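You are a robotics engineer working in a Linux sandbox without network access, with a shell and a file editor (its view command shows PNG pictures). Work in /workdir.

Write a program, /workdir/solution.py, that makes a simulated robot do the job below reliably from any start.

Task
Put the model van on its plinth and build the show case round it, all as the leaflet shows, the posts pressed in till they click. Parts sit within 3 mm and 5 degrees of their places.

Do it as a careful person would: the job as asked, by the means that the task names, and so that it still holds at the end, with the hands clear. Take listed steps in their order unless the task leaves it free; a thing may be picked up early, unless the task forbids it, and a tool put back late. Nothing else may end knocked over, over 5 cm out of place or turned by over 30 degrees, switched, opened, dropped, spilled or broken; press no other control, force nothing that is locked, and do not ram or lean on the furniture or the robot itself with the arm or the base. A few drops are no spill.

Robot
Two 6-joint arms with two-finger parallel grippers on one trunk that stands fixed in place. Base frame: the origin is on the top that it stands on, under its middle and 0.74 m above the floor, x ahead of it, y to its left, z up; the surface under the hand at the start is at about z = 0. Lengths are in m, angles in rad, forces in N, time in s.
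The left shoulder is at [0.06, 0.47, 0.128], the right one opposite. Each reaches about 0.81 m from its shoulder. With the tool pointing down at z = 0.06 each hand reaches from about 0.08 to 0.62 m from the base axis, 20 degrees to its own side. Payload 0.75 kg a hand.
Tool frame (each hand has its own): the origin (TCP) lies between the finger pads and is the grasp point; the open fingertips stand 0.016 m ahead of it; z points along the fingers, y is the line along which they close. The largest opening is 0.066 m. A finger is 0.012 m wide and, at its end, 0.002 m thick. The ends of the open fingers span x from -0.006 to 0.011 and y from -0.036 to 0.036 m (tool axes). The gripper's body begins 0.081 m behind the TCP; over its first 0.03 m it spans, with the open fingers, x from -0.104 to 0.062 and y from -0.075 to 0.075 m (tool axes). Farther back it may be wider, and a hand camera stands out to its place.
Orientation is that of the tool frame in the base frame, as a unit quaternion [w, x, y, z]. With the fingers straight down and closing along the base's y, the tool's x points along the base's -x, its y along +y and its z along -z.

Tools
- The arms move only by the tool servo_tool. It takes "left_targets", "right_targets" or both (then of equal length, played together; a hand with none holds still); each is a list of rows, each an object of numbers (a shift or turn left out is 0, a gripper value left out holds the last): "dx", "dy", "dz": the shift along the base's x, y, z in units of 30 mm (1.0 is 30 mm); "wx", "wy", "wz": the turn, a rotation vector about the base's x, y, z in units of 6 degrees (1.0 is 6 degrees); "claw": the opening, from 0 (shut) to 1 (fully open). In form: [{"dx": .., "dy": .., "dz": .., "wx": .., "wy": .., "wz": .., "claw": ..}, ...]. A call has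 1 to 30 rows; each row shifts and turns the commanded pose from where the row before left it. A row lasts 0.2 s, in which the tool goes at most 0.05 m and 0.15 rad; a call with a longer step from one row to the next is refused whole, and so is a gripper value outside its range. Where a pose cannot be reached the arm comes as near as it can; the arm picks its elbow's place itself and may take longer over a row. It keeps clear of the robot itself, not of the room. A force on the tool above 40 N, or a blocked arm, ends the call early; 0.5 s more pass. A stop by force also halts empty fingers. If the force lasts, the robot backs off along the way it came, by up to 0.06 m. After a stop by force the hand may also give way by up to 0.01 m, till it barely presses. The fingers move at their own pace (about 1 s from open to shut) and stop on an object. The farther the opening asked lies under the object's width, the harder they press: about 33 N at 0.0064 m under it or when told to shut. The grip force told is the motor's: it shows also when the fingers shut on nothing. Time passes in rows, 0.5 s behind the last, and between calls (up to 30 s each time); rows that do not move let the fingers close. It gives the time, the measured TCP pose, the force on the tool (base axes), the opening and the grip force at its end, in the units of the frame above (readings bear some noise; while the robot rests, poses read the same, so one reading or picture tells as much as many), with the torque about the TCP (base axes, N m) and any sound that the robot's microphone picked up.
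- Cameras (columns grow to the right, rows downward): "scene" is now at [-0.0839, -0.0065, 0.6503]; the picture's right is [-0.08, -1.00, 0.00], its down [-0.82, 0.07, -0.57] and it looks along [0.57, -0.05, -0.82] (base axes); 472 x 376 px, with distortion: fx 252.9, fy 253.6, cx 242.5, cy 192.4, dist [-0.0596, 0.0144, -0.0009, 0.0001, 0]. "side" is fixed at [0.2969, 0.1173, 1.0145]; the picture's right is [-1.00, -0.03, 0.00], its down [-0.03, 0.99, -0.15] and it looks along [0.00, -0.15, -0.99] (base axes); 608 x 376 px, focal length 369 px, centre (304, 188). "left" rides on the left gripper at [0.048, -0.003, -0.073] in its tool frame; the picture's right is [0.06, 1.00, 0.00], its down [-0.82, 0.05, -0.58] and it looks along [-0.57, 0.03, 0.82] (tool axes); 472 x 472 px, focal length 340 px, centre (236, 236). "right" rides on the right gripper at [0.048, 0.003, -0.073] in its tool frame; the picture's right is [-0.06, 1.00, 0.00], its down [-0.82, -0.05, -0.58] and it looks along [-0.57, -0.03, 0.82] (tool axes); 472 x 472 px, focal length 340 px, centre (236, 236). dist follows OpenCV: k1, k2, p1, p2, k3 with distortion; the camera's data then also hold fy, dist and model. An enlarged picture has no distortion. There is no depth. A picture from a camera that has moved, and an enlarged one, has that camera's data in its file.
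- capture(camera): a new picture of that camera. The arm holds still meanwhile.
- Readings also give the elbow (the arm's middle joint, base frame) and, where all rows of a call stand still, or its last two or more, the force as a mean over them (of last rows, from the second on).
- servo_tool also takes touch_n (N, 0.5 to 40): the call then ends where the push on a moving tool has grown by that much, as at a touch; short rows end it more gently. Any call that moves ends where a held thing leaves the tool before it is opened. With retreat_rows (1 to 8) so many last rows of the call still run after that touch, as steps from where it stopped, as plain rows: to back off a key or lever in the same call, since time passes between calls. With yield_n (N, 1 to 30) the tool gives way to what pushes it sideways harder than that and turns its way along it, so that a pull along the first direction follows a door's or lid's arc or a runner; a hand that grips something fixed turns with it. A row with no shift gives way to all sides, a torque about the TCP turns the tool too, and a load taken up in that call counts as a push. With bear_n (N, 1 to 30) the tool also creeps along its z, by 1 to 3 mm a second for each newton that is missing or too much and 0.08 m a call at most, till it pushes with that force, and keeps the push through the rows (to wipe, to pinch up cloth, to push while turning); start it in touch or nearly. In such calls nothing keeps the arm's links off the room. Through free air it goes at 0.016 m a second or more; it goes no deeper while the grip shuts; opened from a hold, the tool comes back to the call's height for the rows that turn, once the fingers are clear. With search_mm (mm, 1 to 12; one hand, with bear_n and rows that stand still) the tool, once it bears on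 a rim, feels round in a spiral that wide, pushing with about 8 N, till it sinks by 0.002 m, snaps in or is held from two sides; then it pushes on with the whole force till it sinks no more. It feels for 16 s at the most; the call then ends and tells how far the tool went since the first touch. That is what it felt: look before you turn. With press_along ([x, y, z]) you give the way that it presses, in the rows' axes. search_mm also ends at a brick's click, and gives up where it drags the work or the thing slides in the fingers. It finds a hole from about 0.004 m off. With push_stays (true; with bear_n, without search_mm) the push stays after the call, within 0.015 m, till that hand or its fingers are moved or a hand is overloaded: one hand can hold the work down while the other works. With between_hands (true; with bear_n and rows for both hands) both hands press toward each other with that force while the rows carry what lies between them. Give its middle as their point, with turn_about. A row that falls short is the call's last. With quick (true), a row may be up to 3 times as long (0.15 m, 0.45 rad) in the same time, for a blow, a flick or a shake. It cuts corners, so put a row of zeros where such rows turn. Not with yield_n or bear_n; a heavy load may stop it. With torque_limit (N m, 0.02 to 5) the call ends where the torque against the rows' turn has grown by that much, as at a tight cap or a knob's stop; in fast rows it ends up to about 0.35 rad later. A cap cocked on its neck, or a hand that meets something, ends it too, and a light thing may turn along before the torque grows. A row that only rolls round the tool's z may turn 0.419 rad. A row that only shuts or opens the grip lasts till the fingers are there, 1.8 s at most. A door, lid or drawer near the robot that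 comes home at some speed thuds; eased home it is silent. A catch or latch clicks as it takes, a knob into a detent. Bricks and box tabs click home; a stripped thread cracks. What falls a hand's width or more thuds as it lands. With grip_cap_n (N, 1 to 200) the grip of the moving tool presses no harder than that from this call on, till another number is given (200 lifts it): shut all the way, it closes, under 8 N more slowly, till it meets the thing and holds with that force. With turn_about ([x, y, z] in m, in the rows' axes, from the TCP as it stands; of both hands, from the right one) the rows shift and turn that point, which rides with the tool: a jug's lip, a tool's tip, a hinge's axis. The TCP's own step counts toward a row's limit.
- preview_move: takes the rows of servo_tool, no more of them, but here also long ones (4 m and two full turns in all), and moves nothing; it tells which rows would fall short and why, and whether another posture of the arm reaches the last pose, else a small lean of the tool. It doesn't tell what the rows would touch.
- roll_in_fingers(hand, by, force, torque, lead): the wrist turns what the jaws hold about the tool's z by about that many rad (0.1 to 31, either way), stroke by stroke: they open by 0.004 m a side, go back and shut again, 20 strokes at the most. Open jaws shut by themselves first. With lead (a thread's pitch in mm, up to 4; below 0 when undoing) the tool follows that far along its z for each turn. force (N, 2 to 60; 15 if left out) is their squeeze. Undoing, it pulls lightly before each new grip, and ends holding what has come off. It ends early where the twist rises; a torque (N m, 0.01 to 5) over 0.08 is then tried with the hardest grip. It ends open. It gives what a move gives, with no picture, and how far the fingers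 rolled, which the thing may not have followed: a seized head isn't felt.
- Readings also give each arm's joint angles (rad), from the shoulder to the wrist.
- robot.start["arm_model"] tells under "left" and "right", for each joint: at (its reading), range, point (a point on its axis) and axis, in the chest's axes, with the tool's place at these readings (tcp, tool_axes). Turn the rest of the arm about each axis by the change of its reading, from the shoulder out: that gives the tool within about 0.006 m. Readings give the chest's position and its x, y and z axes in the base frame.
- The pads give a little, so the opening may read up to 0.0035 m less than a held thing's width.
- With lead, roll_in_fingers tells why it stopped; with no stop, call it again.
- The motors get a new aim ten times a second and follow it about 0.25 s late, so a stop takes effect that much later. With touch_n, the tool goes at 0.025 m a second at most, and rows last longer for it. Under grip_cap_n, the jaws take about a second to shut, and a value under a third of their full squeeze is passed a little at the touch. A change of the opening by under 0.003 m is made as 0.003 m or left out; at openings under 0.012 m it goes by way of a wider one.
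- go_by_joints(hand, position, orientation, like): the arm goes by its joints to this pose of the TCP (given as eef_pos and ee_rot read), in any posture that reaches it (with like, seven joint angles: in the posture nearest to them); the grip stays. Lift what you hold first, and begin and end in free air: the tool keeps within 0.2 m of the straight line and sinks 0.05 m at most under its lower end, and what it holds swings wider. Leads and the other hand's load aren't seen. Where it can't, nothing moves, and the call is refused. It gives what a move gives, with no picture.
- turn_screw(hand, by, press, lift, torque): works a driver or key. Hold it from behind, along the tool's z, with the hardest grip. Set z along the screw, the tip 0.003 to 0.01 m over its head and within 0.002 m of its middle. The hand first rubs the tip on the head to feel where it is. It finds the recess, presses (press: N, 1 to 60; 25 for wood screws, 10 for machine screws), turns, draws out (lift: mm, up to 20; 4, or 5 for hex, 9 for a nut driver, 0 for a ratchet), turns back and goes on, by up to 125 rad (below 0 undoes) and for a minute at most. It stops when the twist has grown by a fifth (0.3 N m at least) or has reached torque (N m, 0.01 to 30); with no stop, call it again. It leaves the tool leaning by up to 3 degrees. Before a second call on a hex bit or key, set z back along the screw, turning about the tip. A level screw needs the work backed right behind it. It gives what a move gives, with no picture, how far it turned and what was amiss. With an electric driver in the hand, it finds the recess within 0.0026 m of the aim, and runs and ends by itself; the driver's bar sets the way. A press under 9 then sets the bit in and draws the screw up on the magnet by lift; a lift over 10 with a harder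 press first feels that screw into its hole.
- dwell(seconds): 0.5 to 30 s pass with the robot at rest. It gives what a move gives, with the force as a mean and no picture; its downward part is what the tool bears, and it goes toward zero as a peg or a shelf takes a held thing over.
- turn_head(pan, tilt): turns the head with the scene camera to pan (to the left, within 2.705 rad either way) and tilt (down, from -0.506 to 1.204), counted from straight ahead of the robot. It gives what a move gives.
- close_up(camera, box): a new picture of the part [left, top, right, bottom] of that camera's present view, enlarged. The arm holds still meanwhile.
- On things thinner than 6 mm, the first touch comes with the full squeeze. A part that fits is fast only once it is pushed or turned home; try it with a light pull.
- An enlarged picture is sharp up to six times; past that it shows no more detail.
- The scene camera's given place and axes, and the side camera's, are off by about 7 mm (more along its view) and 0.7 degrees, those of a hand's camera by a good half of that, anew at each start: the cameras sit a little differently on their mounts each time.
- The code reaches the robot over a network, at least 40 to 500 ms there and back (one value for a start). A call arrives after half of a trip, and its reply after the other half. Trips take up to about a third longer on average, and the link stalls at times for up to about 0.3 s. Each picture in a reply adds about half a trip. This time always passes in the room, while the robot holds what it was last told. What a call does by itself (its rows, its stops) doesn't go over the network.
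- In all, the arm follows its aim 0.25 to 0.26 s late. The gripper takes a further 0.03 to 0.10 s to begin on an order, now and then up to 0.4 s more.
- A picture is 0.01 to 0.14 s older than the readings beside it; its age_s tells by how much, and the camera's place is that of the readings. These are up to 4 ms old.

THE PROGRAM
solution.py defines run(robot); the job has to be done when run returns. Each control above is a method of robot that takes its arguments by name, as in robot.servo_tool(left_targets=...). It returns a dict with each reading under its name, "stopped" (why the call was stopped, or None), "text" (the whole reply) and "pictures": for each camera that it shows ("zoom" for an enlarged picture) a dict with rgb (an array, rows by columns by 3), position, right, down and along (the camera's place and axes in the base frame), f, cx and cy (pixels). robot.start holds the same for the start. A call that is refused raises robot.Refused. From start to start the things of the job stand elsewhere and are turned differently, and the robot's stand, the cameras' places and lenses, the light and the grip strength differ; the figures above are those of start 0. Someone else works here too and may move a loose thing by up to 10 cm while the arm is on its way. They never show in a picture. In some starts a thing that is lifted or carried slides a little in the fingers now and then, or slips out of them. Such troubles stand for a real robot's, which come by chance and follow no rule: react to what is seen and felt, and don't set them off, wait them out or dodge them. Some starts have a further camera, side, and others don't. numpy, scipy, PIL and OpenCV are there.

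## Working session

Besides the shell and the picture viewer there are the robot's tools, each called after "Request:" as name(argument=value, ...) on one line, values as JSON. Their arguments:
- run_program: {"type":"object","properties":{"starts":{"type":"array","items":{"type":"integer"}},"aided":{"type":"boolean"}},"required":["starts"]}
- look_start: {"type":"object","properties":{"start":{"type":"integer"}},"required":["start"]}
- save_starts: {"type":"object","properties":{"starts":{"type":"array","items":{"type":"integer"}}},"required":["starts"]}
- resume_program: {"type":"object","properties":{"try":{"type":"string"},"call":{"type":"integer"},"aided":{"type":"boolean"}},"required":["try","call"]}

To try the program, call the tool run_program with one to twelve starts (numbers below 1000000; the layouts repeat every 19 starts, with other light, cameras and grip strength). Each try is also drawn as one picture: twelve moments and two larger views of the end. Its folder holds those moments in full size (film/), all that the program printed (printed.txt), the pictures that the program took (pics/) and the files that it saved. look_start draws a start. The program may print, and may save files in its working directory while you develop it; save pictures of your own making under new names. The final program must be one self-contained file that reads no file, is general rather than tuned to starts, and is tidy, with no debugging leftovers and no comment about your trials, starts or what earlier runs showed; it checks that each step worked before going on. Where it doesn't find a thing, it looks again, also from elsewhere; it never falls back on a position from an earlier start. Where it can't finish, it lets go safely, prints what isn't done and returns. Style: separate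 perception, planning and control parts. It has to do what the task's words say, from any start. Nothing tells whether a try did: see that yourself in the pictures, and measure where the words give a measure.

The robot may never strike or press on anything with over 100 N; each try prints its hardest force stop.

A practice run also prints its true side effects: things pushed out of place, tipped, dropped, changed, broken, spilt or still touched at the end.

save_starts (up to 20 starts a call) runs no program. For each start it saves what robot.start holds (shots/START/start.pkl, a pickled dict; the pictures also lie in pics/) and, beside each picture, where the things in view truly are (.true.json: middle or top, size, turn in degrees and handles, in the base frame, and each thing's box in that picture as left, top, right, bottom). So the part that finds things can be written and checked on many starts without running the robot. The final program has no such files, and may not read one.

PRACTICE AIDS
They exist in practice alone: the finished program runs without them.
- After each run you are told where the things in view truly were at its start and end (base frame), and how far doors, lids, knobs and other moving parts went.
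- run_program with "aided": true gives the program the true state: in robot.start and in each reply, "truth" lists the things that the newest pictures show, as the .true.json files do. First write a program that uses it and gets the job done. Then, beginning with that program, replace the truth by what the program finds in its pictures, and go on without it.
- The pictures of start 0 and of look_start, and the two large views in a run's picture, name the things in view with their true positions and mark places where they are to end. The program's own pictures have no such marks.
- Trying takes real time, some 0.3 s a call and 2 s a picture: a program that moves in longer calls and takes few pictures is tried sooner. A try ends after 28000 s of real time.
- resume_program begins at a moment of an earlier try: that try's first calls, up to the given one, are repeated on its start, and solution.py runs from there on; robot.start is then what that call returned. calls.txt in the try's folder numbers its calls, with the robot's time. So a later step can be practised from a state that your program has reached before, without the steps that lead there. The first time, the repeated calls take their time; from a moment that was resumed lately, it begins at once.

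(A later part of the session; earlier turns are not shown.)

```bash
cd /workdir && cat src/c_track.py
```

```text
# ======================================================================================
# Perception: fitting the models to pictures
# ======================================================================================

class View:
    """A picture without distortion, and the frame of the camera that took it."""

    def __init__(self, picture, camera):
        self.rgb = picture["rgb"].astype(np.float32)
        self.f = float(picture["f"])
        self.centre = np.array([picture["cx"], picture["cy"]], float) - 0.5
        self.size = np.array(self.rgb.shape[1::-1])
        self.camera = camera

    def pixels(self, points):
        return points[..., :2] / points[..., 2:] * self.f + self.centre

    def project(self, points):
        return self.pixels(apply(inverse(self.camera.T), points))

    def mask(self, blocks, grown=0):
        """Which pixels the blocks cover."""
        mask = np.zeros(self.size[::-1], np.uint8)
        for corners in blocks:
            seen = apply(inverse(self.camera.T), corners)
            if seen[:, 2].max() > 20 * MM:
                seen[:, 2] = seen[:, 2].clip(20 * MM)
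                cv2.fillConvexPoly(mask, cv2.convexHull(np.rint(self.pixels(seen)).astype(np.int32)), 1)
        return cv2.dilate(mask, np.ones((2 * grown + 1,) * 2)) > 0

    def rays(self, pixels):
        return np.c_[(pixels - self.centre) / self.f, np.ones(len(pixels))]

    def shows(self, pixels, margin=0):
        return ((pixels >= margin) & (pixels <= self.size - 1 - margin)).all(-1)

    def sees(self, point):
        seen = apply(inverse(self.camera.T), point)
        return seen[2] > 20 * MM and self.shows(self.pixels(seen))

    def colours(self, pixels):
        grid = pixels.astype(np.float32).reshape(len(pixels), -1, 2)
        found = cv2.remap(self.rgb, grid[..., 0], grid[..., 1], cv2.INTER_LINEAR, borderMode=cv2.BORDER_REPLICATE)
        return found.reshape(pixels.shape[:-1] + (3,))


def stated_camera(picture):
    axes = np.array([picture["right"], picture["down"], picture["along"]], float).T
    return pose(picture["position"], nearest_rotation(axes))


def cast(view, bodies, pixels):
    """For each pixel, of the nearest modelled surface: depth, body's index, material and how squarely it's seen."""
    rays = view.rays(pixels)
    depth, owner, material = np.full(len(rays), np.inf), np.full(len(rays), -1), np.zeros(len(rays), int)
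    facing, to_camera = np.ones(len(rays)), inverse(view.camera.T)
    for index, body in enumerate(bodies):
        T = to_camera @ body.T
        origin, local = inverse(T)[:3, 3], rays @ T[:3, :3]
        for solid in body.shape.solids:
            corners = apply(T, solid.corners)
            if corners[:, 2].max() < 5 * MM:
                continue
            chosen = np.arange(len(rays))
            if corners[:, 2].min() > 2 * MM:
                outline = view.pixels(corners)
                chosen = np.flatnonzero(((pixels >= outline.min(0)) & (pixels <= outline.max(0))).all(1))
            if not len(chosen):
                continue
            slope = local[chosen] @ solid.normals.T
            reach = (solid.offsets - solid.normals @ origin) / np.where(np.abs(slope) < 1e-12, 1e-12, slope)
            entering = np.where(slope < 0, reach, -np.inf)
            near, far = entering.max(1), np.where(slope < 0, np.inf, reach).min(1)
            hit = (near < far) & (near > 0) & (near < depth[chosen])
            chosen = chosen[hit]
            depth[chosen], owner[chosen] = near[hit], index
            face = entering[hit].argmax(1)
            material[chosen] = np.where(solid.normals[face] @ body.T[2, :3] > 0.5, *solid.materials)
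            facing[chosen] = -slope[hit, face]
    return depth, owner, material, facing


class Edges:
    """Points on the visible model edges of some bodies in one view, with the contrast across each."""

    def __init__(self, view, bodies, wanted, spacing=5.0, band=2.0):
        self.view, self.bodies = view, bodies
        parts = [self.sample(index, spacing) for index, body in enumerate(bodies) if body in wanted]
        self.body, self.line, self.point, self.direction = (np.concatenate(column) for column in zip(*parts))
        self.project()
        if not len(self.body):
            self.contrast, self.weight = np.zeros((0, 3)), np.zeros(0)
            return
        sides = np.array([-band, -0.05, 0.05, band])
        probes = self.pixel[:, None] + sides[:, None] * self.normal[:, None]
        depth, owner, material, facing = (a.reshape(-1, 4) for a in cast(view, bodies, probes.reshape(-1, 2)))
        own = (owner[:, 1:3] == self.body[:, None]) & (np.abs(depth[:, 1:3] - self.seen[:, 2:]) < 1.5 * MM)
        open_view = depth[:, 1:3].min(1) > self.seen[:, 2] - 1.5 * MM
        trust = EDGE_TRUST[material[:, 1], material[:, 2]]
        clean = (material[:, 0] == material[:, 1]) & (material[:, 3] == material[:, 2])
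        self.contrast, self.weight = CONTRAST[material[:, 1], material[:, 2]], trust
        mirroring = (np.isin(material, (MATERIAL["post"], MATERIAL["frame side"])) & (facing < 0.2)).any(1)
        self.keep(own.any(1) & open_view & clean & ~mirroring & (trust > 0))

    def sample(self, index, spacing):
        body = self.bodies[index]
        lines = body.shape.lines
        ends = apply(inverse(self.view.camera.T) @ body.T, lines)
        depth = np.maximum(ends[..., 2], 15 * MM)
        length = np.linalg.norm(np.diff(ends[..., :2] / depth[..., None], axis=1)[:, 0], axis=1) * self.view.f
        count = np.where(ends[..., 2].max(1) > 15 * MM, np.minimum(np.round(length / spacing), 400), 0).astype(int)
        line = np.repeat(np.arange(len(lines)), count)
        share = (np.arange(len(line)) - np.repeat(np.cumsum(count) - count, count) + 0.5) / count[line]
        share = share * depth[line, 0] / (share * depth[line, 0] + (1 - share) * depth[line, 1])
        seen = ends[line, 0] + share[:, None] * (ends[line, 1] - ends[line, 0])
        inside = seen[:, 2] > 15 * MM
        inside[inside] = self.view.shows(self.view.pixels(seen[inside]), 4)
        line, share = line[inside], share[inside]
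        span = lines[line, 1] - lines[line, 0]
        return (np.full(len(line), index), line + 1000 * index, lines[line, 0] + share[:, None] * span,
                span / np.linalg.norm(span, axis=1)[:, None])

    def keep(self, chosen):
        for name, value in list(vars(self).items()):
            if isinstance(value, np.ndarray):
                setattr(self, name, value[chosen])

    def project(self):
        poses = np.array([body.T for body in self.bodies])[self.body]
        camera = self.view.camera.T
        self.world = np.einsum("nij,nj->ni", poses[:, :3, :3], self.point) + poses[:, :3, 3]
        self.seen = (self.world - camera[:3, 3]) @ camera[:3, :3]
        self.pixel = self.view.pixels(self.seen)
        along = np.einsum("nij,nj->ni", poses[:, :3, :3], self.direction) @ camera[:3, :3]
        tangent = along[:, :2] - self.seen[:, :2] * along[:, 2:] / self.seen[:, 2:]
        tangent /= np.linalg.norm(tangent, axis=1)[:, None] + 1e-12
        self.normal = np.c_[-tangent[:, 1], tangent[:, 0]]

    def slopes(self, free):
        """How far each point moves across its edge, in pixels, for a step of each free frame."""
        depth = self.seen[:, 2:]
        pull = np.c_[self.normal, -(self.normal * self.seen[:, :2]).sum(1) / depth[:, 0]] * self.view.f / depth
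        pull = pull @ self.view.camera.T[:3, :3].T
        slopes = np.zeros((len(pull), 6 * len(free)))
        for k, frame in enumerate(free):
            moves = np.array([body.rides_on(frame) for body in self.bodies], float)[self.body]
            moves -= self.view.camera.rides_on(frame)
            slopes[:, 6 * k:6 * k + 6] = moves[:, None] * np.c_[pull, np.cross(self.world - frame.T[:3, 3], pull)]
        return slopes

    def scan(self, reach):
        """Reads the picture across each edge: the expected contrast's strength, by offset."""
        step = 0.5 if reach < 12 else 1.0
        self.offsets = tuple(np.arange(-np.ceil(reach) - 2, np.ceil(reach) + 2.01, step))
        self.anchor = self.pixel.copy()
        if not len(self.body):
            self.strength = self.rise = np.zeros((0, len(self.offsets)))
            return
        tangent = np.c_[self.normal[:, 1], -self.normal[:, 0]]
        grid = (self.pixel[:, None, None] + np.array(self.offsets)[:, None, None] * self.normal[:, None, None]
                + np.arange(-1.5, 2)[:, None] * tangent[:, None, None])
        colours = self.view.colours(grid).mean(2)
        self.rise = gaussian_filter1d(np.einsum("nsc,nc->ns", colours, self.contrast), 0.8 / step, order=1) / step
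        level = gaussian_filter1d(colours.mean(2), 2.0 / step) + 20
        self.strength = np.where(self.view.shows(grid[:, :, 1], 1), self.rise / level, 0)

    def support(self):
        """Each offset's vote for being the edge, between 0 and 1."""
        return np.clip((self.strength - FAINT_EDGE) / (CLEAR_EDGE - FAINT_EDGE), 0, 1) ** 0.5 * (
            self.strength / (maximum_filter1d(self.strength, 7, axis=1) + 1e-9)).clip(0, 1) ** 2

    def match(self, reach):
        """Picks for each point the likeliest edge within reach pixels, to a fraction of a pixel."""
        self.scan(reach)
        offsets, rise = np.array(self.offsets), self.rise
        peak = np.zeros(rise.shape, bool)
        peak[:, 1:-1] = (rise[:, 1:-1] >= rise[:, :-2]) & (rise[:, 1:-1] > rise[:, 2:])
        merit = np.where(peak & (np.abs(offsets) <= reach), self.strength, 0) * np.exp(-(offsets / reach) ** 2)
        best, rows = np.clip(merit.argmax(1), 1, len(offsets) - 2), np.arange(len(rise))
        left, mid, right = (rise[rows, best + k] for k in (-1, 0, 1))
        self.target = offsets[best] + (offsets[1] - offsets[0]) * np.clip(
            0.5 * (right - left) / (2 * mid - left - right + 1e-9), -1, 1)
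        strength = np.where(merit.max(1, initial=0) > 0, self.strength[rows, best], 0)
        self.quality = np.clip((strength - FAINT_EDGE) / (CLEAR_EDGE - FAINT_EDGE), 0, 1)

    def misses(self):
        return self.target - ((self.pixel - self.anchor) * self.normal).sum(1)

    def line_counts(self):
        _, line, count = np.unique(self.line, return_inverse=True, return_counts=True)
        return count[line]

    def agreement(self):
        """The weight of the points that lie on an edge of the picture, that of all, and their number."""
        weight = self.weight / np.sqrt(self.line_counts() + 3)
        precision = np.array([body.shape.precision for body in self.bodies])[self.body]
        tolerance = 1.0 + precision * self.view.f / self.seen[:, 2]
        return weight @ ((self.quality > 0.1) & (np.abs(self.misses()) < tolerance)), weight.sum(), self.weight.sum()


FAINT_EDGE, CLEAR_EDGE = 0.012, 0.06
CHANCE = np.random.default_rng(0)


class Belief:
    """What is known of a frame's pose before a fit: it lies at mean in the frame anchor (or the world)."""

    def __init__(self, frame, deviation, anchor=None, mean=None, axes=None):
        self.frame, self.anchor = frame, anchor
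        self.mean = inverse(self.origin()) @ frame.T if mean is None else mean
        deviation = np.asarray(deviation, float)
        self.root = np.diag(1 / deviation) if deviation.ndim == 1 else np.linalg.inv(np.linalg.cholesky(deviation))
        if axes is not None:
            self.root = self.root @ np.kron(np.eye(2), axes.T)

    def origin(self):
        return np.eye(4) if self.anchor is None else self.anchor.T

    def rows(self, free):
        origin = self.origin()
        root = self.root @ np.kron(np.eye(2), origin[:3, :3].T)
        slopes = np.zeros((6, 6 * len(free)))
        for k, frame in enumerate(free):
            moves = float(self.frame.rides_on(frame)) - float(self.anchor is not None and self.anchor.rides_on(frame))
            block = np.eye(6)
            block[:3, 3:] = -cross_matrix(self.frame.T[:3, 3] - frame.T[:3, 3])
            slopes[:, 6 * k:6 * k + 6] = moves * block
        return root @ slopes, root @ gap(origin @ self.mean, self.frame.T)


class Fit:
    """Moves the frames that the beliefs name until the bodies' edges lie on those of the views."""

    def __init__(self, views, bodies, wanted, beliefs):
        self.views, self.bodies, self.wanted, self.beliefs = views, bodies, wanted, beliefs
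        self.free = list(dict.fromkeys(belief.frame for belief in beliefs))
        self.edges, self.covariance = [], None

    def prior(self):
        slopes, misses = zip(*(belief.rows(self.free) for belief in self.beliefs))
        return np.vstack(slopes), np.concatenate(misses)

    def step(self, step):
        for k, frame in enumerate(self.free):
            frame.T = nudged(frame.T, step[6 * k:6 * k + 6])

    def search(self, scales=(1.0, 1.0, 0.4)):
        """Votes over the whole range that the beliefs allow; for starts that are many pixels off."""
        for scale in scales:
            prior, prior_miss = self.prior()
            root = np.linalg.cholesky(np.linalg.inv(prior.T @ prior)) * scale
            tables = []
            for view in self.views:
                edges = Edges(view, self.bodies, self.wanted, spacing=6.0)
                if len(edges.body) > 4:
                    edges.keep(CHANCE.permutation(len(edges.body))[:350])
                    slopes = edges.slopes(self.free) @ root
                    edges.scan(np.clip(3.2 * np.percentile(np.linalg.norm(slopes, axis=1), 80), 12, 90))
                    tables.append((slopes, edges.support(), edges.weight))
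            if not tables:
                return self
            widest = max(np.percentile(np.linalg.norm(slopes, axis=1), 70) for slopes, _, _ in tables)
            crowd, tolerance = CHANCE.standard_normal((2500, len(root))) * 1.1, max(widest / 5, 1.5)
            crowd[0] = 0
            own_axes = np.linalg.solve(root, np.eye(len(root), 3) @ self.free[0].T[:3, :3]).T
            sweeps = np.vstack([np.outer(np.linspace(-4, 4, 81), axis / norm(axis)) for axis in own_axes])
            for _ in range(8):
                score = -1.0 * (((crowd @ (prior @ root).T) - prior_miss) ** 2).sum(1)
                for slopes, support, weight in tables:
                    score += self.votes(crowd @ slopes.T, support, tolerance) @ weight
                best = crowd[np.argsort(-score)[:40]]
                pairs = CHANCE.integers(0, len(best), (3, 900))
                crowd = np.vstack([best, best[0] + sweeps,
                                   best[pairs[0] // 2] + 0.5 * (best[pairs[1]] - best[pairs[2]])
                                   + 0.02 * CHANCE.standard_normal((900, len(root)))])
                tolerance = max(tolerance * 0.7, 1.2)
            self.step(root @ best[0])
        return self

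    @staticmethod
    def votes(shifts, support, tolerance):
        table = gaussian_filter1d(maximum_filter1d(support, 2 * int(tolerance) + 1, axis=1), tolerance / 2, axis=1)
        table -= table.mean(1, keepdims=True)
        table[:, [0, -1]] = 0
        index = np.clip(np.rint(shifts + table.shape[1] // 2), 0, table.shape[1] - 1).astype(int)
        return table[np.arange(len(table)), index]

    def refine(self, reaches=(6, 3, 2)):
        for reach in reaches:
            self.edges = [Edges(view, self.bodies, self.wanted, spacing=4.0) for view in self.views]
            for edges in self.edges:
                edges.match(reach)
            for cut in (reach, 0.6 * reach, 0.4 * reach, 0.4 * reach):
                slopes, misses = self.prior()
                hessian, gradient = slopes.T @ slopes, slopes.T @ misses
                for edges in self.edges:
                    slopes, misses, weight = edges.slopes(self.free), edges.misses(), self.weights(edges, cut)
                    hessian += slopes.T @ (slopes * weight[:, None])
                    gradient += slopes.T @ (misses * weight)
                self.covariance = np.linalg.inv(hessian)
                self.step(self.covariance @ gradient)
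                for edges in self.edges:
                    edges.project()
        return self

    @staticmethod
    def weights(edges, cut):
        """Points of one line share that line's error, so together they count for little more than one."""
        scale = edges.view.f / edges.seen[:, 2]
        weight = edges.weight * edges.quality / (1 + (edges.misses() / (cut * 0.5 + 0.05 * MM * scale)) ** 2) ** 2
        return weight / (0.3 ** 2 + edges.line_counts() * (0.08 ** 2 + (0.04 * MM * scale) ** 2))

    def agreement(self):
        """The share of the model's edges that were found, with short ones counting more, and the number of points."""
        found, total, count = np.sum([(0, 0, 0)] + [edges.agreement() for edges in self.edges], axis=0)
        return float(found / max(total, 1e-9)), float(count)

    def uncertainty(self, frame):
        k = 6 * self.free.index(frame)
        return self.covariance[k:k + 6, k:k + 6]
```

```bash
cd /workdir && sed -n 1,260p src/d_see.py
```

```text
# ======================================================================================
# Perception: finding things, and where the hands truly are
# ======================================================================================

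class Trouble(Exception):
    """A step didn't work out as it should."""


class Calibration:
    """Learns from looks how an arm's true hand lies off its readings (a Kalman filter).

    The state: the base's pose, the joints' offsets, their sag, the hand's offset, and the joints' play,
    which is forgotten as the arm moves on.
    """

    PLAY = 0.15 * DEG

    def __init__(self, kinematics):
        self.kinematics, self.base, self.last = kinematics, pose(), np.zeros(6)
        self.state = np.zeros((5, 6))
        self.covariance = np.diag(np.r_[spread(9 * MM, 0.8 * DEG), [2.5 * DEG] * 6, [1.5 * DEG] * 6,
                                        spread(3 * MM, 0.7 * DEG), [self.PLAY] * 6] ** 2)

    def weight_shares(self, q):
        """Roughly how much of the arm's weight each joint bears."""
        lever = self.kinematics.jacobian(q)[2]
        return lever / np.array([1, 0.6, 0.4, 0.4, 0.4, 1])

    def move_on(self, q):
        kept = np.exp(-np.abs(q - self.last) / 0.25 - np.abs(q - self.last).max() / 0.5)
        fading = np.r_[np.ones(24), kept]
        self.state[4] *= kept
        self.covariance *= np.outer(fading, fading)
        self.covariance[24:, 24:] += np.diag((1.02 - kept ** 2) * self.PLAY ** 2)
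        self.last = q

    def offsets(self, q):
        return self.state[1] + self.state[2] * self.weight_shares(q) + self.state[4]

    def origin(self):
        return nudged(self.base, self.state[0])

    def hand(self, q):
        return self.origin() @ self.kinematics.forward(q + self.offsets(q)) @ local_step(self.state[3])

    def joints(self, hand):
        """The readings at which the hand truly has this pose."""
        true = self.kinematics.solve(inverse(self.origin()) @ hand @ inverse(local_step(self.state[3])))
        return true - self.offsets(true - self.state[1])

    def slopes(self, q):
        origin, hand = self.origin(), self.hand(q)
        by_base = np.eye(6)
        by_base[:3, 3:] = -cross_matrix(hand[:3, 3] - origin[:3, 3])
        by_joints = np.kron(np.eye(2), origin[:3, :3]) @ self.kinematics.jacobian(q + self.offsets(q))
        return np.hstack([by_base, by_joints, by_joints * self.weight_shares(q),
                          np.kron(np.eye(2), hand[:3, :3]), by_joints])

    def doubt(self, q):
        slopes = self.slopes(q)
        return slopes @ self.covariance @ slopes.T + np.diag(spread(0.15 * MM, 0.05 * DEG) ** 2)

    def learn(self, q, hand, uncertainty):
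        """Takes in the outcome of a fit that began from doubt(q)."""
        before = self.doubt(q)
        gain = self.covariance @ self.slopes(q).T @ np.linalg.inv(before)
        for _ in range(2):
            self.state += (gain @ gap(hand, self.hand(q))).reshape(5, 6)
        self.covariance -= gain @ (before - uncertainty) @ gain.T


class Hand(Frame):
    """An arm as the model sees it: the hand's true pose, and all that rides on it."""

    def __init__(self, link, side):
        super().__init__(pose())
        self.link, self.side, self.sign = link, side, 1 if side == "left" else -1
        start = link.robot.start
        self.kinematics = Kinematics(start["arm_model"][side], np.array(start["chest position"]))
        self.calibration = Calibration(self.kinematics)
        self.camera = Frame(inverse(self.read_pose()) @ stated_camera(start["pictures"][side]), self)
        self.fingers = [Body("finger", FINGERS[k], pose(), self) for k in (-1, 1)]
        self.palm = Body("palm", PALM, pose(), self)
        self.links = [Body("arm", shape, pose()) for shape in (UPPER_ARM, FOREARM)]

    def read(self, name):
        return self.link.reading[f"{self.side}_{name}"]

    def read_pose(self):
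        return self.link.tools[self.side]

    def joints(self):
        return self.kinematics.solve(self.read_pose())

    def update(self):
        q = self.joints()
        self.T = self.calibration.hand(q)
        for body, T in zip(self.links, self.kinematics.chain(q + self.calibration.offsets(q))):
            body.T = self.calibration.origin() @ T
        for finger, k in zip(self.fingers, (-1, 1)):
            finger.local = pose((0, k * (self.read("opening") / 2 - 0.07 * MM), 0))
        return self

    def belief(self):
        self.calibration.move_on(self.joints())
        return Belief(self.update(), self.calibration.doubt(self.joints()))

    def feels(self, width):
        return abs(self.read("opening") - width) < min(4.5 * MM, 0.7 * width)

    def holds(self, part):
        return part.parent is self and self.feels(part.kind.width_in(part.grip))

    def bodies(self):
        return self.fingers + [self.palm] + self.links


def likeness(rgb, material):
    """How like a material each pixel looks, from 0 to 1, in light or shade."""
    difference = np.log(rgb + 15) - np.log(COLOURS[MATERIAL[material]] + 15).astype(np.float32)
    brightness = difference.mean(-1)
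    tint = ((difference - brightness[..., None]) ** 2).sum(-1)
    return np.exp(-0.5 * (tint / TINT_SPREAD.get(material, 0.16) ** 2 + (brightness / 0.55) ** 2) ** 2)


TINT_SPREAD = {"teal": 0.4, "brass": 0.5, "walnut": 0.25, "mat": 0.2}
WHOLE_BENCH = slab(10, 0, 200, 420, (0,)) * MM
UNLIKE = {"teal": ("leaflet", "plinth"), "cream": ("plinth",)}


def unlikeness(difference):
    """The size of a difference between colours' logarithms, with shade counting less than tint."""
    return np.hypot(difference.mean(-1), 4 * difference.std(-1))


def pixel_grid(left, top, width, height):
    return np.stack(np.meshgrid(left + np.arange(width), top + np.arange(height)), -1).reshape(-1, 2).astype(float)


def point_at_height(view, pixel, z):
    camera = view.camera.T
    ray = camera[:3, :3] @ view.rays(np.array([pixel], float))[0]
    return camera[:3, 3] + ray * (z - camera[2, 3]) / ray[2]


def best_overlay(view, bodies, votes):
    """Slides the picture of the bodies over the votes for each material: the best score and shift in pixels."""
    outline = view.project(np.vstack([body.corners() for body in bodies]))
    corner, size = np.floor(outline.min(0)).astype(int), np.ceil(np.ptp(outline, axis=0)).astype(int) + 1
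    reach, step = int(size.max() / 3), max(1, int(size.max() / 90))
    labels = cast(view, bodies, corner + step * pixel_grid(0, 0, *(size // step)))[2].reshape(size[::-1] // step)
    span = (size + 2 * reach) // step
    window = (corner - reach + step * pixel_grid(0, 0, *span)).astype(np.float32).reshape(span[1], span[0], 2)
    scores = sum(cv2.matchTemplate(cv2.remap(vote, window[..., 0], window[..., 1], cv2.INTER_NEAREST),
                                   np.float32(labels == MATERIAL[material]), cv2.TM_CCORR)
                 for material, vote in votes.items())
    _, score, _, best = cv2.minMaxLoc(scores)
    return score * step ** 2, step * np.array(best) - reach


def overlay_poses(view, body, riders, votes, seed, stances, floor):
    """Each stance of the body, put where its picture best overlays the votes near the seed pixel."""
    found = []
    for rot in stances:
        lowest = (body.shape.bulk @ rot[2]).min()
        middle = rot @ body.shape.middle
        pixel = np.array(seed, float)
        z = floor(point_at_height(view, pixel, MAT_TOP * MM + middle[2] - lowest)) + middle[2] - lowest
        body.T = pose(point_at_height(view, pixel, z) - middle, rot)
        score, shift = best_overlay(view, [body] + riders, votes)
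        found.append((score, pose(point_at_height(view, pixel + shift, z) - middle, rot)))
    return found


def slide_over(view, body, riders, seeds, telling=True):
    """Slides and turns the board or the plinth to where the mat's colour in the view speaks for it."""
    mat, level = (2 * likeness(view.rgb, "mat") - 1) * telling, body.corners()[:, 2].min()
    votes = {"mat": mat, "walnut": -mat}
    for step in (10, 5, 1.5):
        stances = [about_z(yaw_of(body.T) + k * step * DEG) for k in range(-3, 4)]
        found = [each for seed in seeds
                 for each in overlay_poses(view, body, riders, votes, seed, stances, lambda point: level)]
        body.T = max(found, key=lambda guess: guess[0])[1]
        seeds = [view.project(body.middle())]


def stances_of(kind, leans):
    return [about_z(yaw * DEG) @ about_y(lean * DEG) for lean in leans
            for yaw in range(0, 360 // (kind.likeness if lean == 0 else min(kind.likeness, 1 + (lean == 90))), 12)]


def grooves_at(views, T):
    """How plainly the views show grooves at the place of a post's foot, which has none."""
    marks = 0.0
    for view, face in itertools.product(views, twins(POST, T)):
        eye = apply(inverse(face), view.camera.T[:3, 3])
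        pixels = view.project(apply(face, block((6.9,), np.linspace(-5, 5, 11), np.linspace(2, 9, 8)) * MM))
        if eye[0] > 0.4 * norm(eye) and view.shows(pixels).all():
            marks += np.log(view.colours(pixels).reshape(11, -1).mean(1) + 5).std()
    return marks


class Observer:
    """Takes the pictures and keeps the bench and the hands true to them."""

    def __init__(self, link, bench, hands):
        self.link, self.bench, self.hands = link, bench, hands
        self.cameras = {"scene": Frame(pose()), **{hand.side: hand.camera for hand in hands}}
        self.wide = {name: View(link.robot.start["pictures"][name], camera) for name, camera in self.cameras.items()}
        self.first_view = None      # of the whole bench, before anything was moved

    def bodies(self):
        return self.bench.bodies() + [body for hand in self.hands for body in hand.bodies()]

    def picture(self, name, points=None, margin=10 * MM):
        """The camera's whole view, or an enlarged one round some points."""
        wide = self.wide[name]
        low, size = np.zeros(2), wide.size
        if points is not None:
            seen = apply(inverse(wide.camera.T), points)
            pixels = wide.pixels(seen)
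            extent = np.ptp(pixels, axis=0) + 2 * margin * wide.f / seen[:, 2].min()
            size = np.ceil(wide.size * np.clip((extent / wide.size).max(), 1 / 6, 1))
            low = np.round(np.clip((pixels.min(0) + pixels.max(0) - size) / 2, 0, wide.size - size))
        return self.link.picture(name, (*low, *(low + size)))

    def view(self, name, points=None, margin=10 * MM):
        return View(self.picture(name, points, margin), self.cameras[name])

    def find_fingers(self, hand):
        """Sets the hand's camera straight by its fingers: they alone are dark both now and at the start."""
        view = View(self.picture(hand.side), Frame(hand.camera.local))
        view.rgb = np.maximum(view.rgb, self.wide[hand.side].rgb).clip(45, 130)
        fingers = [Body(finger.name, finger.shape, finger.local) for finger in hand.update().fingers]
        stated, best = view.camera.T, GOOD_FIT
        for offset in itertools.product((0, -7 * MM, 7 * MM), (0,), (0, -7 * MM, 7 * MM)):
            view.camera.T = shifted(stated, offset)
            belief = Belief(view.camera, spread(4 * MM, 0.35 * DEG), mean=stated)
            share = Fit([view], fingers, fingers, [belief]).search().refine().agreement()[0]
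            if share > best:
                best, hand.camera.local = share, view.camera.T

    def find_board(self):
        """Places the scene camera, and with it the robot, in the board's frame."""
        picture, camera = self.picture("scene"), self.cameras["scene"]
        stated = stated_camera(picture)
        view, board = View(picture, Frame(stated)), Body("board", BOARD, pose())
        seed = cv2.minMaxLoc(cv2.blur(likeness(view.rgb, "mat"), (int(view.f * 0.7), int(view.f * 0.2))))[3]
        slide_over(view, board, [Body("plinth", PLINTH, pose(), board)], [seed])
        stand = Frame(pose())
        camera.parent, camera.local, view.camera = stand, inverse(board.T) @ stated, camera
        beliefs = [Belief(stand, spread(np.array([6, 6, 1]) * MM, np.array([0.1, 0.1, 1.5]) * DEG)),
                   Belief(camera, spread(7 * MM, 0.7 * DEG), stand)]
        bodies = self.bench.bodies()
        Fit([view], bodies, bodies, beliefs).search().refine()
        views = [self.view("scene", slab(0, y, 130, 120, (0, 60)) * MM) for y in (-240, 240)]
        views.append(self.view("scene", self.bench.plinth.corners()))
        fit = Fit(views, bodies, bodies, beliefs).refine((8, 5, 3, 2))
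```

```bash
cd /workdir && sed -n 260,510p src/d_see.py
```

```text
        fit = Fit(views, bodies, bodies, beliefs).refine((8, 5, 3, 2))
        camera.attach(None)
        for hand in self.hands:
            hand.calibration.base = camera.T @ inverse(stated)
            hand.update()
        self.first_view = self.view("scene", WHOLE_BENCH)
        return fit.agreement()[0] > GOOD_FIT

    def find_leaflet(self):
        """The leaflet stands behind the board; the hands have to keep clear of it."""
        leaflet = Body("leaflet", LEAFLET, pose())
        view = self.view("scene", slab(280, 0, 130, 380, (0, 270)) * MM)
        table = view.mask([slab(260, 0, 100, 380, (0,)) * MM])
        votes = {"paper": np.float32(table * (2 * likeness(self.balanced(view), "paper") - 0.6))}
        seed = view.project(np.array([280, 0, 132]) * MM)
        for _ in range(3):
            leaflet.T = overlay_poses(view, leaflet, [], votes, seed, [np.eye(3)], lambda point: 0.0)[0][1]
            seed = view.project(leaflet.middle())
        belief = Belief(leaflet, spread(np.array([12, 12, 0.3]) * MM, np.array([0.1, 0.5, 3]) * DEG))
        if Fit([view], self.bodies() + [leaflet], [leaflet], [belief]).search().refine().agreement()[0] > 0.4:
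            self.bench.fixtures.append(leaflet)

    def balanced(self, view):
        """The picture's colours, scaled so that the mat has its usual one; glare counts as cream."""
        pixels = 6 * pixel_grid(0, 0, *(view.size // 6))
        pixels = pixels[cast(view, self.bodies(), pixels)[2] == MATERIAL["mat"]]
        if len(pixels) < 30:
            return view.rgb
        scaled = view.rgb * np.float32(COLOURS[MATERIAL["mat"]] / np.median(view.colours(pixels), axis=0))
        return np.where(view.rgb.min(-1, keepdims=True) > 225, np.float32(COLOURS[MATERIAL["cream"]]), scaled)

    def colour_votes(self, kind, view):
        """For each of a part's colours, how much each pixel speaks for the part being there."""
        rgb, bench, votes = self.balanced(view), view.mask([slab(10, 0, 270, 450, (0, 50)) * MM]), {}
        for name in kind.colours:
            known = [block for body in self.bodies() for block in body.bulk()
                     if body.name not in ("board",) + UNLIKE.get(name, ())]
            free = bench & ~view.mask(known, grown=2)
            votes[name] = np.float32(np.where(free, 1.6 * likeness(rgb, name) - 0.6, -0.1))
        return votes

    def stranger_votes(self, view):
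        """How much each pixel speaks for a thing that the model doesn't expect there and that wasn't there at first."""
        fixtures = self.bench.fixtures[:2]
        expected = cast(view, fixtures, pixel_grid(0, 0, *view.size))[2].reshape(view.size[::-1])
        known = [block for body in self.bodies() if body not in fixtures for block in body.bulk()]
        free = view.mask([slab(10, 0, 250, 440, (0, 30)) * MM]) & ~view.mask(known, grown=1)
        colours, change = np.log(view.rgb + 15), np.zeros(expected.shape)
        for material in np.unique(expected[free]):
            inside = free & (expected == material)
            change[inside] = unlikeness(colours[inside] - np.median(colours[inside], axis=0))
        if view.camera is self.first_view.camera:
            since = colours - np.log(self.first_view.rgb + 15)
            change = np.minimum(change, unlikeness(since - np.median(since[free], axis=0)))
        return {"hidden": np.float32(np.where(free, np.clip((change - 0.22) / 0.1, -1, 1), -0.1))}

    def guesses(self, kind, view, leans):
        """Unlike poses in which a part's picture, or without colours its outline, best overlays the votes."""
        if kind.colours:
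            shape, votes = kind.shape, self.colour_votes(kind, view)
        else:
            shape, votes = hidden_shape(*kind.shape.bulk / MM), self.stranger_votes(view)
        size = np.ptp(shape.bulk, axis=(0, 1)).max() * view.f / norm(view.camera.T[:3, 3])
        signs, found, chosen = cv2.GaussianBlur(next(iter(votes.values())).clip(0), (0, 0), size / 6), [], []
        for _ in range(5):
            seed = cv2.minMaxLoc(signs)[3]
            cv2.circle(signs, seed, int(size / 2), 0, -1)
            body = Body(kind.name, shape, pose())
            found += overlay_poses(view, body, [], votes, seed, stances_of(kind, leans), self.bench.floor)
        found.sort(key=lambda guess: -guess[0])
        for score, guess in found:
            if score > 0.4 * found[0][0] and not any(like_poses(kind, guess, T, 20 * MM, 25 * DEG) for T in chosen):
                chosen.append(guess)
        return chosen[:10]

    def find(self, kind, name="scene", lost=False):
        """Searches one camera's view of the bench for a part that may stand anywhere; a lost one may lie, too."""
        view = self.view(name, WHOLE_BENCH if name == "scene" else None)
        guesses = self.guesses(kind, view, (0,) + kind.leans * lost) + self.bench.free_slots(kind) * lost
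        part, best, lean = Part(kind, pose()), (GOOD_FIT, None, None), 12 if lost else 4
        self.bench.parts.append(part)
        for part.T in guesses:
            views = [self.view(each, part.corners(), 25 * MM) for each, wide in self.wide.items()
                     if (lost or each == name) and wide.sees(part.middle())]
            for deviation in (spread(millimetres(5, 5, lean / 2), np.array([lean, lean, 7]) * DEG),
                              spread(2 * MM, 3 * DEG)):
                fit = self.fit(views, [part], [Belief(part, deviation)]).search().refine()
            share, count = fit.agreement()
            if share > best[0] and count > 40:
                best = share, part.T, views
                if share > SURE_FIT or not lost:
                    break
        if best[1] is None:
            self.bench.parts.remove(part)
            return False
        _, part.T, views = best
        over = part.T @ pose(2 * part.shape.middle * UP, about_y(np.pi))
        if kind is POST and grooves_at(views, over) < grooves_at(views, part.T):
            part.T = over
        return True

    def fit(self, views, wanted, beliefs):
        return Fit(views, self.bodies(), wanted, beliefs)

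    def look(self, hands, part=None, scene=False, guesses=()):
        """Measures the hands, a part with them, and with the scene camera the board and the plinth too.

        The first hand's camera takes in all it can. Returns whether the part was seen near its believed place,
        or near one of the guesses.
        """
        self.link.settle()
        for hand in self.hands:
            hand.update()
        board, plinth, beliefs = self.bench.board, self.bench.plinth, []
        focus = plinth.corners() if part is None else np.vstack([part.corners(), part.corners() - (0, 0, 25 * MM)])
        views = [self.view(hand.side, focus if k else None, 22 * MM) for k, hand in enumerate(hands)]
        marks = [body for body in self.bench.bodies() if body is not part and body.rides_on(board)]
        if scene:
            self.track(self.view("scene", board.corners()), board)
            views.append(self.view("scene", np.vstack([focus, plinth.corners()])))
            beliefs += self.track(views[-1], plinth)
        holders = []
        for view, hand in zip(list(views), hands):
            beliefs.append(hand.belief())
            located = self.locate(view, hand, marks, beliefs[-1])
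            if not located:
                views.remove(view)
            if part and part.parent is hand:
                holders.append(located or beliefs[-1])
        found = self.follow(views, [part], part_belief, part_trials(part, guesses), holders) if part else []
        if views:
            fit = self.fit(views, marks + [part] * len(found), beliefs + found).refine((3, 2))
            seen_at = part.T if part else None
            for hand in hands:
                hand.calibration.learn(hand.joints(), hand.T, fit.uncertainty(hand))
                hand.update()
            if found:
                part.T = seen_at
        return bool(found)

    def track(self, view, body):
        """Follows the board or the plinth, which slide at a light push."""
        marks = [body] + [part for part in self.bench.parts if part.parent is body and part.kind is POST]
        if Edges(view, self.bodies(), marks).weight.sum() < 40:
            return []
        trials = [(body.T, 1, -0.1), (body.T, 5, -0.08), (body.T, 16, 0.0)]
        beliefs = self.follow([view], marks, sliding_belief, trials)
        if not beliefs:
            self.relocate(body)
            raise Trouble(f"the {body.name} isn't where it was")
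        return beliefs

    def relocate(self, body):
        """Searches for the board or the plinth after it was moved far."""
        view, before, board = self.view("scene"), body.T, self.bench.board
        riders = [other for other in self.bench.bodies() if other is not body and other.rides_on(body)]
        telling = ~view.mask([block for other in self.bodies() if not other.rides_on(board) for block in other.bulk()])
        if body is not board:
            telling &= view.mask(board.bulk())
        seeds = view.project(body.middle() + block((-70, 0, 70), (-70, 0, 70), (0,)) * MM)
        slide_over(view, body, riders, seeds, telling)
        if not self.follow([self.view("scene", body.corners(), 30 * MM)], [body], sliding_belief, [(body.T, 30, 0.2)]):
            body.T = before

    def locate(self, view, hand, marks, belief):
        """Fits a hand to the marks in its camera's view, and returns what is then known of it, if it fits.

        Rows of like things mislead, so a fair fit doesn't end the search.
        """
        expected, best, located = hand.T, POOR_FIT, None
        for leads in (marks, self.bench.fixtures[:2]) * 3:
            hand.T = expected
            self.fit([view], leads, [belief]).search()
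            fit = self.fit([view], marks, [belief]).refine()
            share, count = fit.agreement()
            sure = count < 20 or share > (GOOD_FIT if norm(gap(hand.T, expected)[:3]) < 3 * MM else SURE_FIT)
            if sure or share > best:
                best, located = share, Belief(hand, 2 * fit.uncertainty(hand))
            if sure:
                break
        hand.T = located.mean if located else expected
        return located

    def follow(self, views, bodies, believe, trials, holders=()):
        """Fits the first of the bodies from each trial's pose, slack and handicap, while a trial can still win.

        A hand that holds it may give too, as far as the belief in holders allows. Returns the belief that wins, if any.
        """
        frames = [belief.frame for belief in holders] + bodies[:1]
        score, beliefs, best = GOOD_FIT, [], [frame.T for frame in frames]
        unmoved = best[:-1]
        for T, slack, handicap in trials:
            if score < 0.97 - handicap:
                set_poses(frames, unmoved + [T])
                belief = believe(bodies[0], slack)
                fit = self.fit(views, bodies, [belief, *holders])
                share, count = (fit.refine((4, 3, 2)) if slack == 1 else fit.search().refine()).agreement()
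                if share - handicap > score and count > 15:
                    score, beliefs, best = share - handicap, [belief], [frame.T for frame in frames]
        set_poses(frames, best)
        return beliefs


SURE_FIT, GOOD_FIT, POOR_FIT = 0.9, 0.6, 0.45


def sliding_belief(body, slack):
    return Belief(body, slack * spread(np.array([0.2, 0.2, 0.01]) * MM, np.array([0.005, 0.005, 0.06]) * DEG))


def part_belief(part, slack):
    """How far a part may be off: in the fingers it slides and turns in the pads' plane, and little out of it."""
    if not isinstance(part.parent, Hand):
        return Belief(part, slack * spread(0.4 * MM, 0.4 * DEG), part.parent)
    about_pads, little = np.eye(6), max(1, slack / 4)
    about_pads[:3, 3:] = -cross_matrix(part.local[:3, 3])
    root = about_pads * spread(np.array([slack, 0.7 * little, slack]) * 0.4 * MM,
                               np.array([0.8 * little, slack, 1.6 * little]) * 0.5 * DEG)
    return Belief(part, root @ root.T, part.parent, part.between_pads())


def part_trials(part, guesses):
    """Where to look for a part: at the guesses, where it was, and as if it had moved."""
    trials = [(guess, 1, -0.05) for guess in guesses] + [(part.T, 1, 0.0), (part.T, 4, 0.03)]
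    if isinstance(part.parent, Hand):
        hand, planned = part.parent.T, inverse(part.grip)
        trials += [(hand @ planned, 3, 0.03), (part.T, 14, 0.06)]
        trials += [(raised(part.T, -slide * MM), 8, 0.06) for slide in (5, 11)]
        trials += [(raised(hand @ pose(rot=about_y(angle * DEG)) @ planned, -slide * MM), 10, 0.12)
                   for angle, slide in ((0, 18), (15, 4), (-15, 4), (30, 4), (-30, 4))]
    elif part.parent is None:
        trials.append((part.T, 14, 0.06))
    return trials


def twins(kind, T):
    """The poses in which a part of this kind looks the same as in T."""
    return [T @ flat_pose(0, 0, 0, 2 * np.pi * k / kind.likeness) for k in range(kind.likeness)]


def nearest_twin(kind, T, other):
    return max(twins(kind, T), key=lambda twin: np.trace(twin[:3, :3].T @ other[:3, :3]))


def like_poses(kind, first, second, distance, angle):
    step = gap(nearest_twin(kind, first, second), second)
    return norm(step[:3]) < distance and norm(step[3:]) < angle
```

```bash
cd /workdir && cat src/e_plan.py
```

```text
# ======================================================================================
# Planning
# ======================================================================================

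PAD = 2.5 * MM          # the pads' middle along the hand's x
STAND_OFF = 55 * MM     # the hand comes to a part, and leaves it, along this much of its z
LIFT, HOVER, RACK_DEPTH = 28 * MM, 19 * MM, 12 * MM
TILTS = np.array([0, 12, -12, 22, -22, 30, -30, 38, -38, 46, -46]) * DEG
MEETING = millimetres(-50, 0, 190)      # where one hand holds a part out for the other
TABLE = slab(0, 0, 900, 900, (-50, 0))[None] * MM
OFF_THE_MAT = np.array([slab(100, side * 600, 300, 205, (0, 150)) for side in (-1, 1)]) * MM
ALL_WAYS = np.array([about_z(yaw * DEG) @ about_y(lean * DEG) @ UP
                     for lean in (30, 60, 90) for yaw in range(0, 360, 20)])


def clearances(moving, fixed):
    """Of two sets of eight-cornered blocks: a lower bound on each fixed block's distance from the moving ones."""
    blocks = np.concatenate([moving, fixed])
    edges = np.concatenate([blocks[:, [1, 2, 4]] - blocks[:, :1], blocks[:, [6, 5, 3]] - blocks[:, 7:]])
    ways = np.cross(edges, np.roll(edges, 1, axis=1)).reshape(-1, 3)
    ways = np.vstack([ways / np.linalg.norm(ways, axis=1)[:, None], ALL_WAYS]).T
    first, second = moving @ ways, fixed @ ways
    return np.maximum(first.min(1)[:, None] - second.max(1), second.min(1) - first.max(1)[:, None]).max(2).min(0)


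def clearance(moving, fixed):
    return clearances(moving, fixed).min()


def hand_bulk(T, opening):
    return apply(T, np.concatenate([FINGERS[k].bulk + (0, k * opening / 2, 0) for k in (-1, 1)] + [PALM.bulk]))


def posture_cost(q):
    """How awkward a posture is; infinite near a joint's end or with the arm stretched."""
    _, shoulder, elbow, twist, bend, roll = q
    if not (shoulder < 1.3 and 0.42 < elbow < 2.6 and abs(twist) < 1.7 and 0.4 < bend < 2.08 and abs(roll) < 2.9):
        return np.inf
    excess = np.array([(0.85 - elbow) / 0.3, (bend - 1.85) / 0.2, (0.8 - bend) / 0.3, (abs(roll) - 2.4) / 0.4])
    return (excess.clip(0) ** 2).sum() + 0.05 * roll ** 2


def grips_of(kind):
    """Poses of the hand in a part's frame, each with its cost."""
    for k, tilt, offset in itertools.product(range(kind.turns), TILTS, kind.grip_offsets):
        rot = about_z(np.pi / 2 + 2 * np.pi * k / kind.turns) @ about_y(np.pi + tilt)
        yield (tilt / (30 * DEG)) ** 2 + (offset / 0.03) ** 2, pose((0, offset, kind.grip_height), rot) @ pose((-PAD, 0, 0))


def side_grips_of(kind):
    """Poses of the hand in a fallen part's frame, each with its cost. They leave the usual grips free."""
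    along, height, _ = kind.side_grip
    top, depth = kind.width / 2, min(kind.width - 2 * MM, 18 * MM)
    for k, end, roll, tilt in itertools.product(range(kind.turns), {along, -along}, (0, 180), TILTS[:5]):
        face = pose((0, end, height), about_z(2 * np.pi * k / kind.turns) @ about_y(-np.pi / 2))
        rot = about_z((roll + (0 if kind is POST else 90)) * DEG) @ about_y(tilt)
        yield (tilt / (15 * DEG)) ** 2, face @ pose((0, 0, depth - top), rot) @ pose(-fingertip(tilt))


def slants_of(kind, T):
    """A part that leans a little may be gripped as if it stood straight, for the pads then right it."""
    yield 0.0, pose()
    if 3 * DEG < lean_of(T) < 20 * DEG:
        pivot = pose((0, 0, kind.grip_height))
        yield 1.0, pivot @ pose(rot=T[:3, :3].T @ about_z(yaw_of(T))) @ inverse(pivot)


def backed(T, distance=STAND_OFF):
    return T @ pose((0, 0, -distance))


def fingertip(tilt):
    """The lowest point of the shut fingers, in the hand's frame."""
    return np.array([2.9 - 4.5 * np.sign(tilt), 0, 14.4]) * MM


def cramping(T, opening, obstacles):
    """The cost of the little room that a hand has on its way to a pose; infinite if it has none."""
    room = min(clearance(hand_bulk(backed(T, back), opening), obstacles) for back in (0, STAND_OFF / 2, STAND_OFF))
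    return 3 * max(0, 1 - room / (10 * MM)) ** 2 if room > 0.5 * MM else np.inf


class Transfer:
    """One grip's move of a part from start to goal, which are frames that ride on the board or the plinth.

    With a taker, the goal lies in the air, where that hand takes the part over.
    """

    def __init__(self, cost, hand, part, take, grip, start, goal, taker=None):
        self.cost, self.hand, self.part, self.start, self.goal = cost, hand, part, Frame(start), Frame(goal)
        self.take, self.grip = take, grip   # the hand's pose in the part's frame, before and after the fingers shut
        self.taker, self.opening, self.setbacks = taker, part.kind.opening(grip), 0


def cheapest(transfers):
    return min(filter(None, transfers), key=lambda transfer: transfer.cost, default=None)


class Planner:
    def __init__(self, bench, hands):
        self.bench, self.hands, self.failed = bench, hands, []

    def obstacles(self, without=None):
        return np.concatenate([TABLE] + [body.bulk() for body in self.bench.bodies() if body is not without])

    def transfer(self, part, start, goal, depth, giver=None):
        """The best way to take a part from start to goal in one grip, or None. A giver's transfer holds it out."""
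        options, hands = [], [giver.taker] if giver else self.hands
        for hand, (cost, grip), (extra, slant) in itertools.product(
                hands, grips_of(part.kind), slants_of(part.kind, start)):
            cost += extra + self.stroke_cost(hand, start @ slant @ grip, LIFT) + self.distrust(hand, part, grip)
            if cost < np.inf:
                options += [Transfer(cost + self.stroke_cost(hand, twin @ grip, depth + HOVER)
                                     + 0.15 * norm(gap(twin, start)[3:]) ** 2,
                                     hand, part, slant @ grip, grip, start, twin)
                            for twin in twins(part.kind, goal)]
        best, obstacles = None, self.obstacles(part)
        at_start = np.concatenate([obstacles, hand_bulk(start @ giver.grip, giver.opening)]) if giver else obstacles
        for option in sorted(options, key=lambda option: option.cost):
            if option.cost >= (best.cost if best else np.inf):
                break
            option.cost += max(cramping(start @ option.take, option.opening, at_start),
                               cramping(option.goal.T @ option.grip, option.opening, obstacles))
            best = cheapest([best, option]) if option.cost < np.inf else best
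        return best

    def distrust(self, hand, part, grip):
        """A grip that has failed more than once is avoided."""
        count = sum(old.hand is hand and old.part is part and np.allclose(old.grip, grip) for old in self.failed)
        return 2.0 * max(0, count - 1)

    @staticmethod
    def stroke_cost(hand, T, rise):
        return max(posture_cost(hand.calibration.joints(each)) for each in (raised(T, rise), T, backed(T)))

    def still_works(self, transfer):
        """Whether the hand can bring the part to its goal the way it lies in the fingers by now."""
        hand, part = transfer.hand, transfer.part
        seat = transfer.goal.T @ inverse(part.local)
        elbows = [hand.calibration.joints(T)[2] for T in (seat, raised(seat, part.kind.depth + HOVER))]
        return min(elbows) > 0.15 and clearance(hand_bulk(seat, hand.read("opening")), self.obstacles(part)) > -2 * MM

    def step(self, parts, place):
        """The best transfer of one of the parts to the place, or else to a spot from where there is one.

        A fallen part comes first, for it may lie in the way.
        """
        standing = [part for part in parts if not part.fallen()]
        best = cheapest(self.handover(part, place) for part in parts if part.fallen() and part.kind.side_grip)
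        if direct := None if best else cheapest(self.transfer(part, part.T, place.T, place.kind.depth) for part in standing):
            best = direct
        elif not best and standing and place.kind in (VAN, LID):
            best = self.staging(standing[0], place.T)
        if best is None:
            raise Trouble("no hand can bring it to its place")
        best.start.attach(self.bench.board)
        best.goal.attach(self.bench.plinth if direct else self.bench.board)
        return best

    def handover(self, part, place):
        """A transfer that lifts a fallen part and holds it out, so that the other hand can take it to its place."""
        lifts, best, obstacles = [], None, self.obstacles(part)
        for hand, (cost, grip) in itertools.product(self.hands, side_grips_of(part.kind)):
            T = part.T @ grip
            cost += self.stroke_cost(hand, T, LIFT) + self.distrust(hand, part, grip)
            if cost < np.inf and T[2, 2] < -0.5:
                lifts.append((cost + cramping(backed(T, 1.5 * MM), part.kind.opening(grip), obstacles), hand, grip))
        for cost, hand, grip in sorted(lifts, key=lambda lift: lift[0])[:8]:
            taker = self.hands[1 - self.hands.index(hand)]
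            for yaw, lean, roll in itertools.product((0, -25, 25), (45, 60, 30), range(0, 360, 90)):
                T = pose(MEETING, about_z((yaw - 90 * hand.sign) * DEG) @ about_y(np.pi - lean * DEG) @ about_z(roll * DEG))
                first = Transfer(cost + self.stroke_cost(hand, T, 0), hand, part, grip, grip, part.T, T @ inverse(grip), taker)
                if first.cost < (best.cost if best else np.inf) and lean_of(first.goal.T) < 70 * DEG:
                    if second := self.transfer(part, first.goal.T, place.T, part.kind.depth, first):
                        first.cost += second.cost
                        best = cheapest([best, first])
        return best

    def takeover(self, giver, place):
        """The transfer of a part that is held out. It can't be put back, so its start is its goal."""
        best = self.transfer(giver.part, giver.part.T, place.T, place.kind.depth, giver)
        if best is None:
            raise Trouble("the other hand can't take it")
        best.goal.attach(self.bench.plinth)
        best.start = best.goal
        return best

    def staging(self, part, goal):
        """A transfer to a free place on the mat, from where the part can go to its goal."""
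        others = self.obstacles(part)
        others = others[others[..., 2].max(1) > (MAT_TOP + 1) * MM]
        mat, best = self.bench.board.bulk()[0], None
        places = sorted(itertools.product(range(-80, 121, 25), range(-250, 301, 25)), key=norm)
        for (x, y), yaw in itertools.product(places, range(0, 360 // part.kind.likeness, 30)):
            place = spot(x, y, MAT_TOP, yaw * DEG)
            footprint = part.corners(place)[:, :2]
            if (np.any(footprint < mat.min(0)[:2] - 15 * MM) or np.any(footprint > mat.max(0)[:2] + 15 * MM)
                    or clearance(part.bulk(place), others) < 10 * MM):
                continue
            first = self.transfer(part, part.T, place, 0)
            second = first and self.transfer(part, place, goal, part.kind.depth)
            if second and first.cost + second.cost < (best.cost if best else np.inf):
                first.cost += second.cost
                best = first
            if best and best.cost < 2 + norm((x, y)) / 25:
                break
        return best

    def press(self, post):
        """The hand, and its pose, whose shut fingertips bear best on the post's top."""
        top, options = apply(post.T, (0, 0, POST_HEIGHT * MM)), []
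        for hand, yaw, tilt in itertools.product(self.hands, range(0, 360, 45), TILTS[:5]):
            T = pose(top, about_z(yaw * DEG) @ about_y(np.pi + tilt)) @ pose(-fingertip(tilt))
            options.append((self.stroke_cost(hand, T, LIFT) + (tilt / (15 * DEG)) ** 2, hand, T))
        cost, hand, T = min(options, key=lambda option: option[0])
        if cost == np.inf:
            raise Trouble("no hand reaches its top")
        return hand, T

    def vantage(self, hand):
        """Where an idle hand waits: at its own side, with the plinth in its camera's view."""
        rot = about_z(-hand.sign * np.pi / 2) @ about_y(np.pi - 36 * DEG)
        return pose(millimetres(-10, hand.sign * 380, 250), rot)

    def lookouts(self, hand):
        """Poses from which the hand's camera looks down on its side of the bench, and on the middle."""
        for x, y in ((0, 260), (130, 60), (-90, 60)):
            poses = [pose(millimetres(x, hand.sign * y, 340), about_z(yaw * DEG) @ about_y(np.pi))
                     @ inverse(hand.camera.local) for yaw in range(0, 360, 30)]
            cost, T = min(((posture_cost(hand.calibration.joints(T)), T) for T in poses), key=lambda option: option[0])
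            if cost < np.inf:
                yield T

    def route(self, hand, goal, opening, load=None):
        """Joint angles along a way to the goal, which rises over all that stands between."""
        calibration = hand.calibration
        obstacles = np.concatenate([self.obstacles(load), OFF_THE_MAT] + [
            body.bulk() for other in self.hands if other is not hand for body in other.bodies()])

        def room(q):
            T = calibration.hand(q)
            bulk = hand_bulk(T, opening)
            return clearances(bulk if load is None else np.concatenate([bulk, load.bulk(T @ load.local)]), obstacles)

        def lifted(q, level):
            T = calibration.hand(q)
            rise = max(0.0, level - T[2, 3])
            straight = calibration.joints(raised(T, rise))
            if posture_cost(straight) < posture_cost(q) + 1:
                return straight
            return q - np.eye(6)[1] * rise / norm((T[:3, 3] - apply(calibration.origin(), hand.kinematics.shoulder))[:2])

        def spare_room(q):
            """What is close at an end of the way may be close near that end."""
            needed = np.min([near - 3 * MM + 0.1 * norm(calibration.hand(q)[:3, 3] - point) for point, near in ends], 0)
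            return (room(q) - needed.clip(max=25 * MM)).min()

        start, end = hand.joints(), calibration.joints(goal)
        ends = [(calibration.hand(q)[:3, 3], room(q)) for q in (start, end)]
        best = (-np.inf, None)
        for level in (0.0, 0.13, 0.16, 0.19, 0.22, 0.26, 0.3):
            path = joint_path(hand.kinematics, [start, lifted(start, level), lifted(end, level), end], 12 * MM)
            spare = min(map(spare_room, path))
            best = max(best, (spare, path), key=lambda option: option[0])
            if spare >= 0:
                break
        return best[1]


def effort(first, second):
    """The size of a move between two poses, with a turn counted as the way of a point 0.22 m out."""
    step = gap(first, second)
    return max(norm(step[:3]), 0.22 * norm(step[3:]))


def joint_path(kinematics, corners, spacing):
    path = [corners[0]]
    for start, end in zip(corners, corners[1:]):
        coarse = [kinematics.forward(q) for q in np.linspace(start, end, 9)]
        count = math.ceil(8 * max(map(effort, coarse, coarse[1:])) / spacing - 1e-6)
        path += list(np.linspace(start, end, count + 1)[1:])
```

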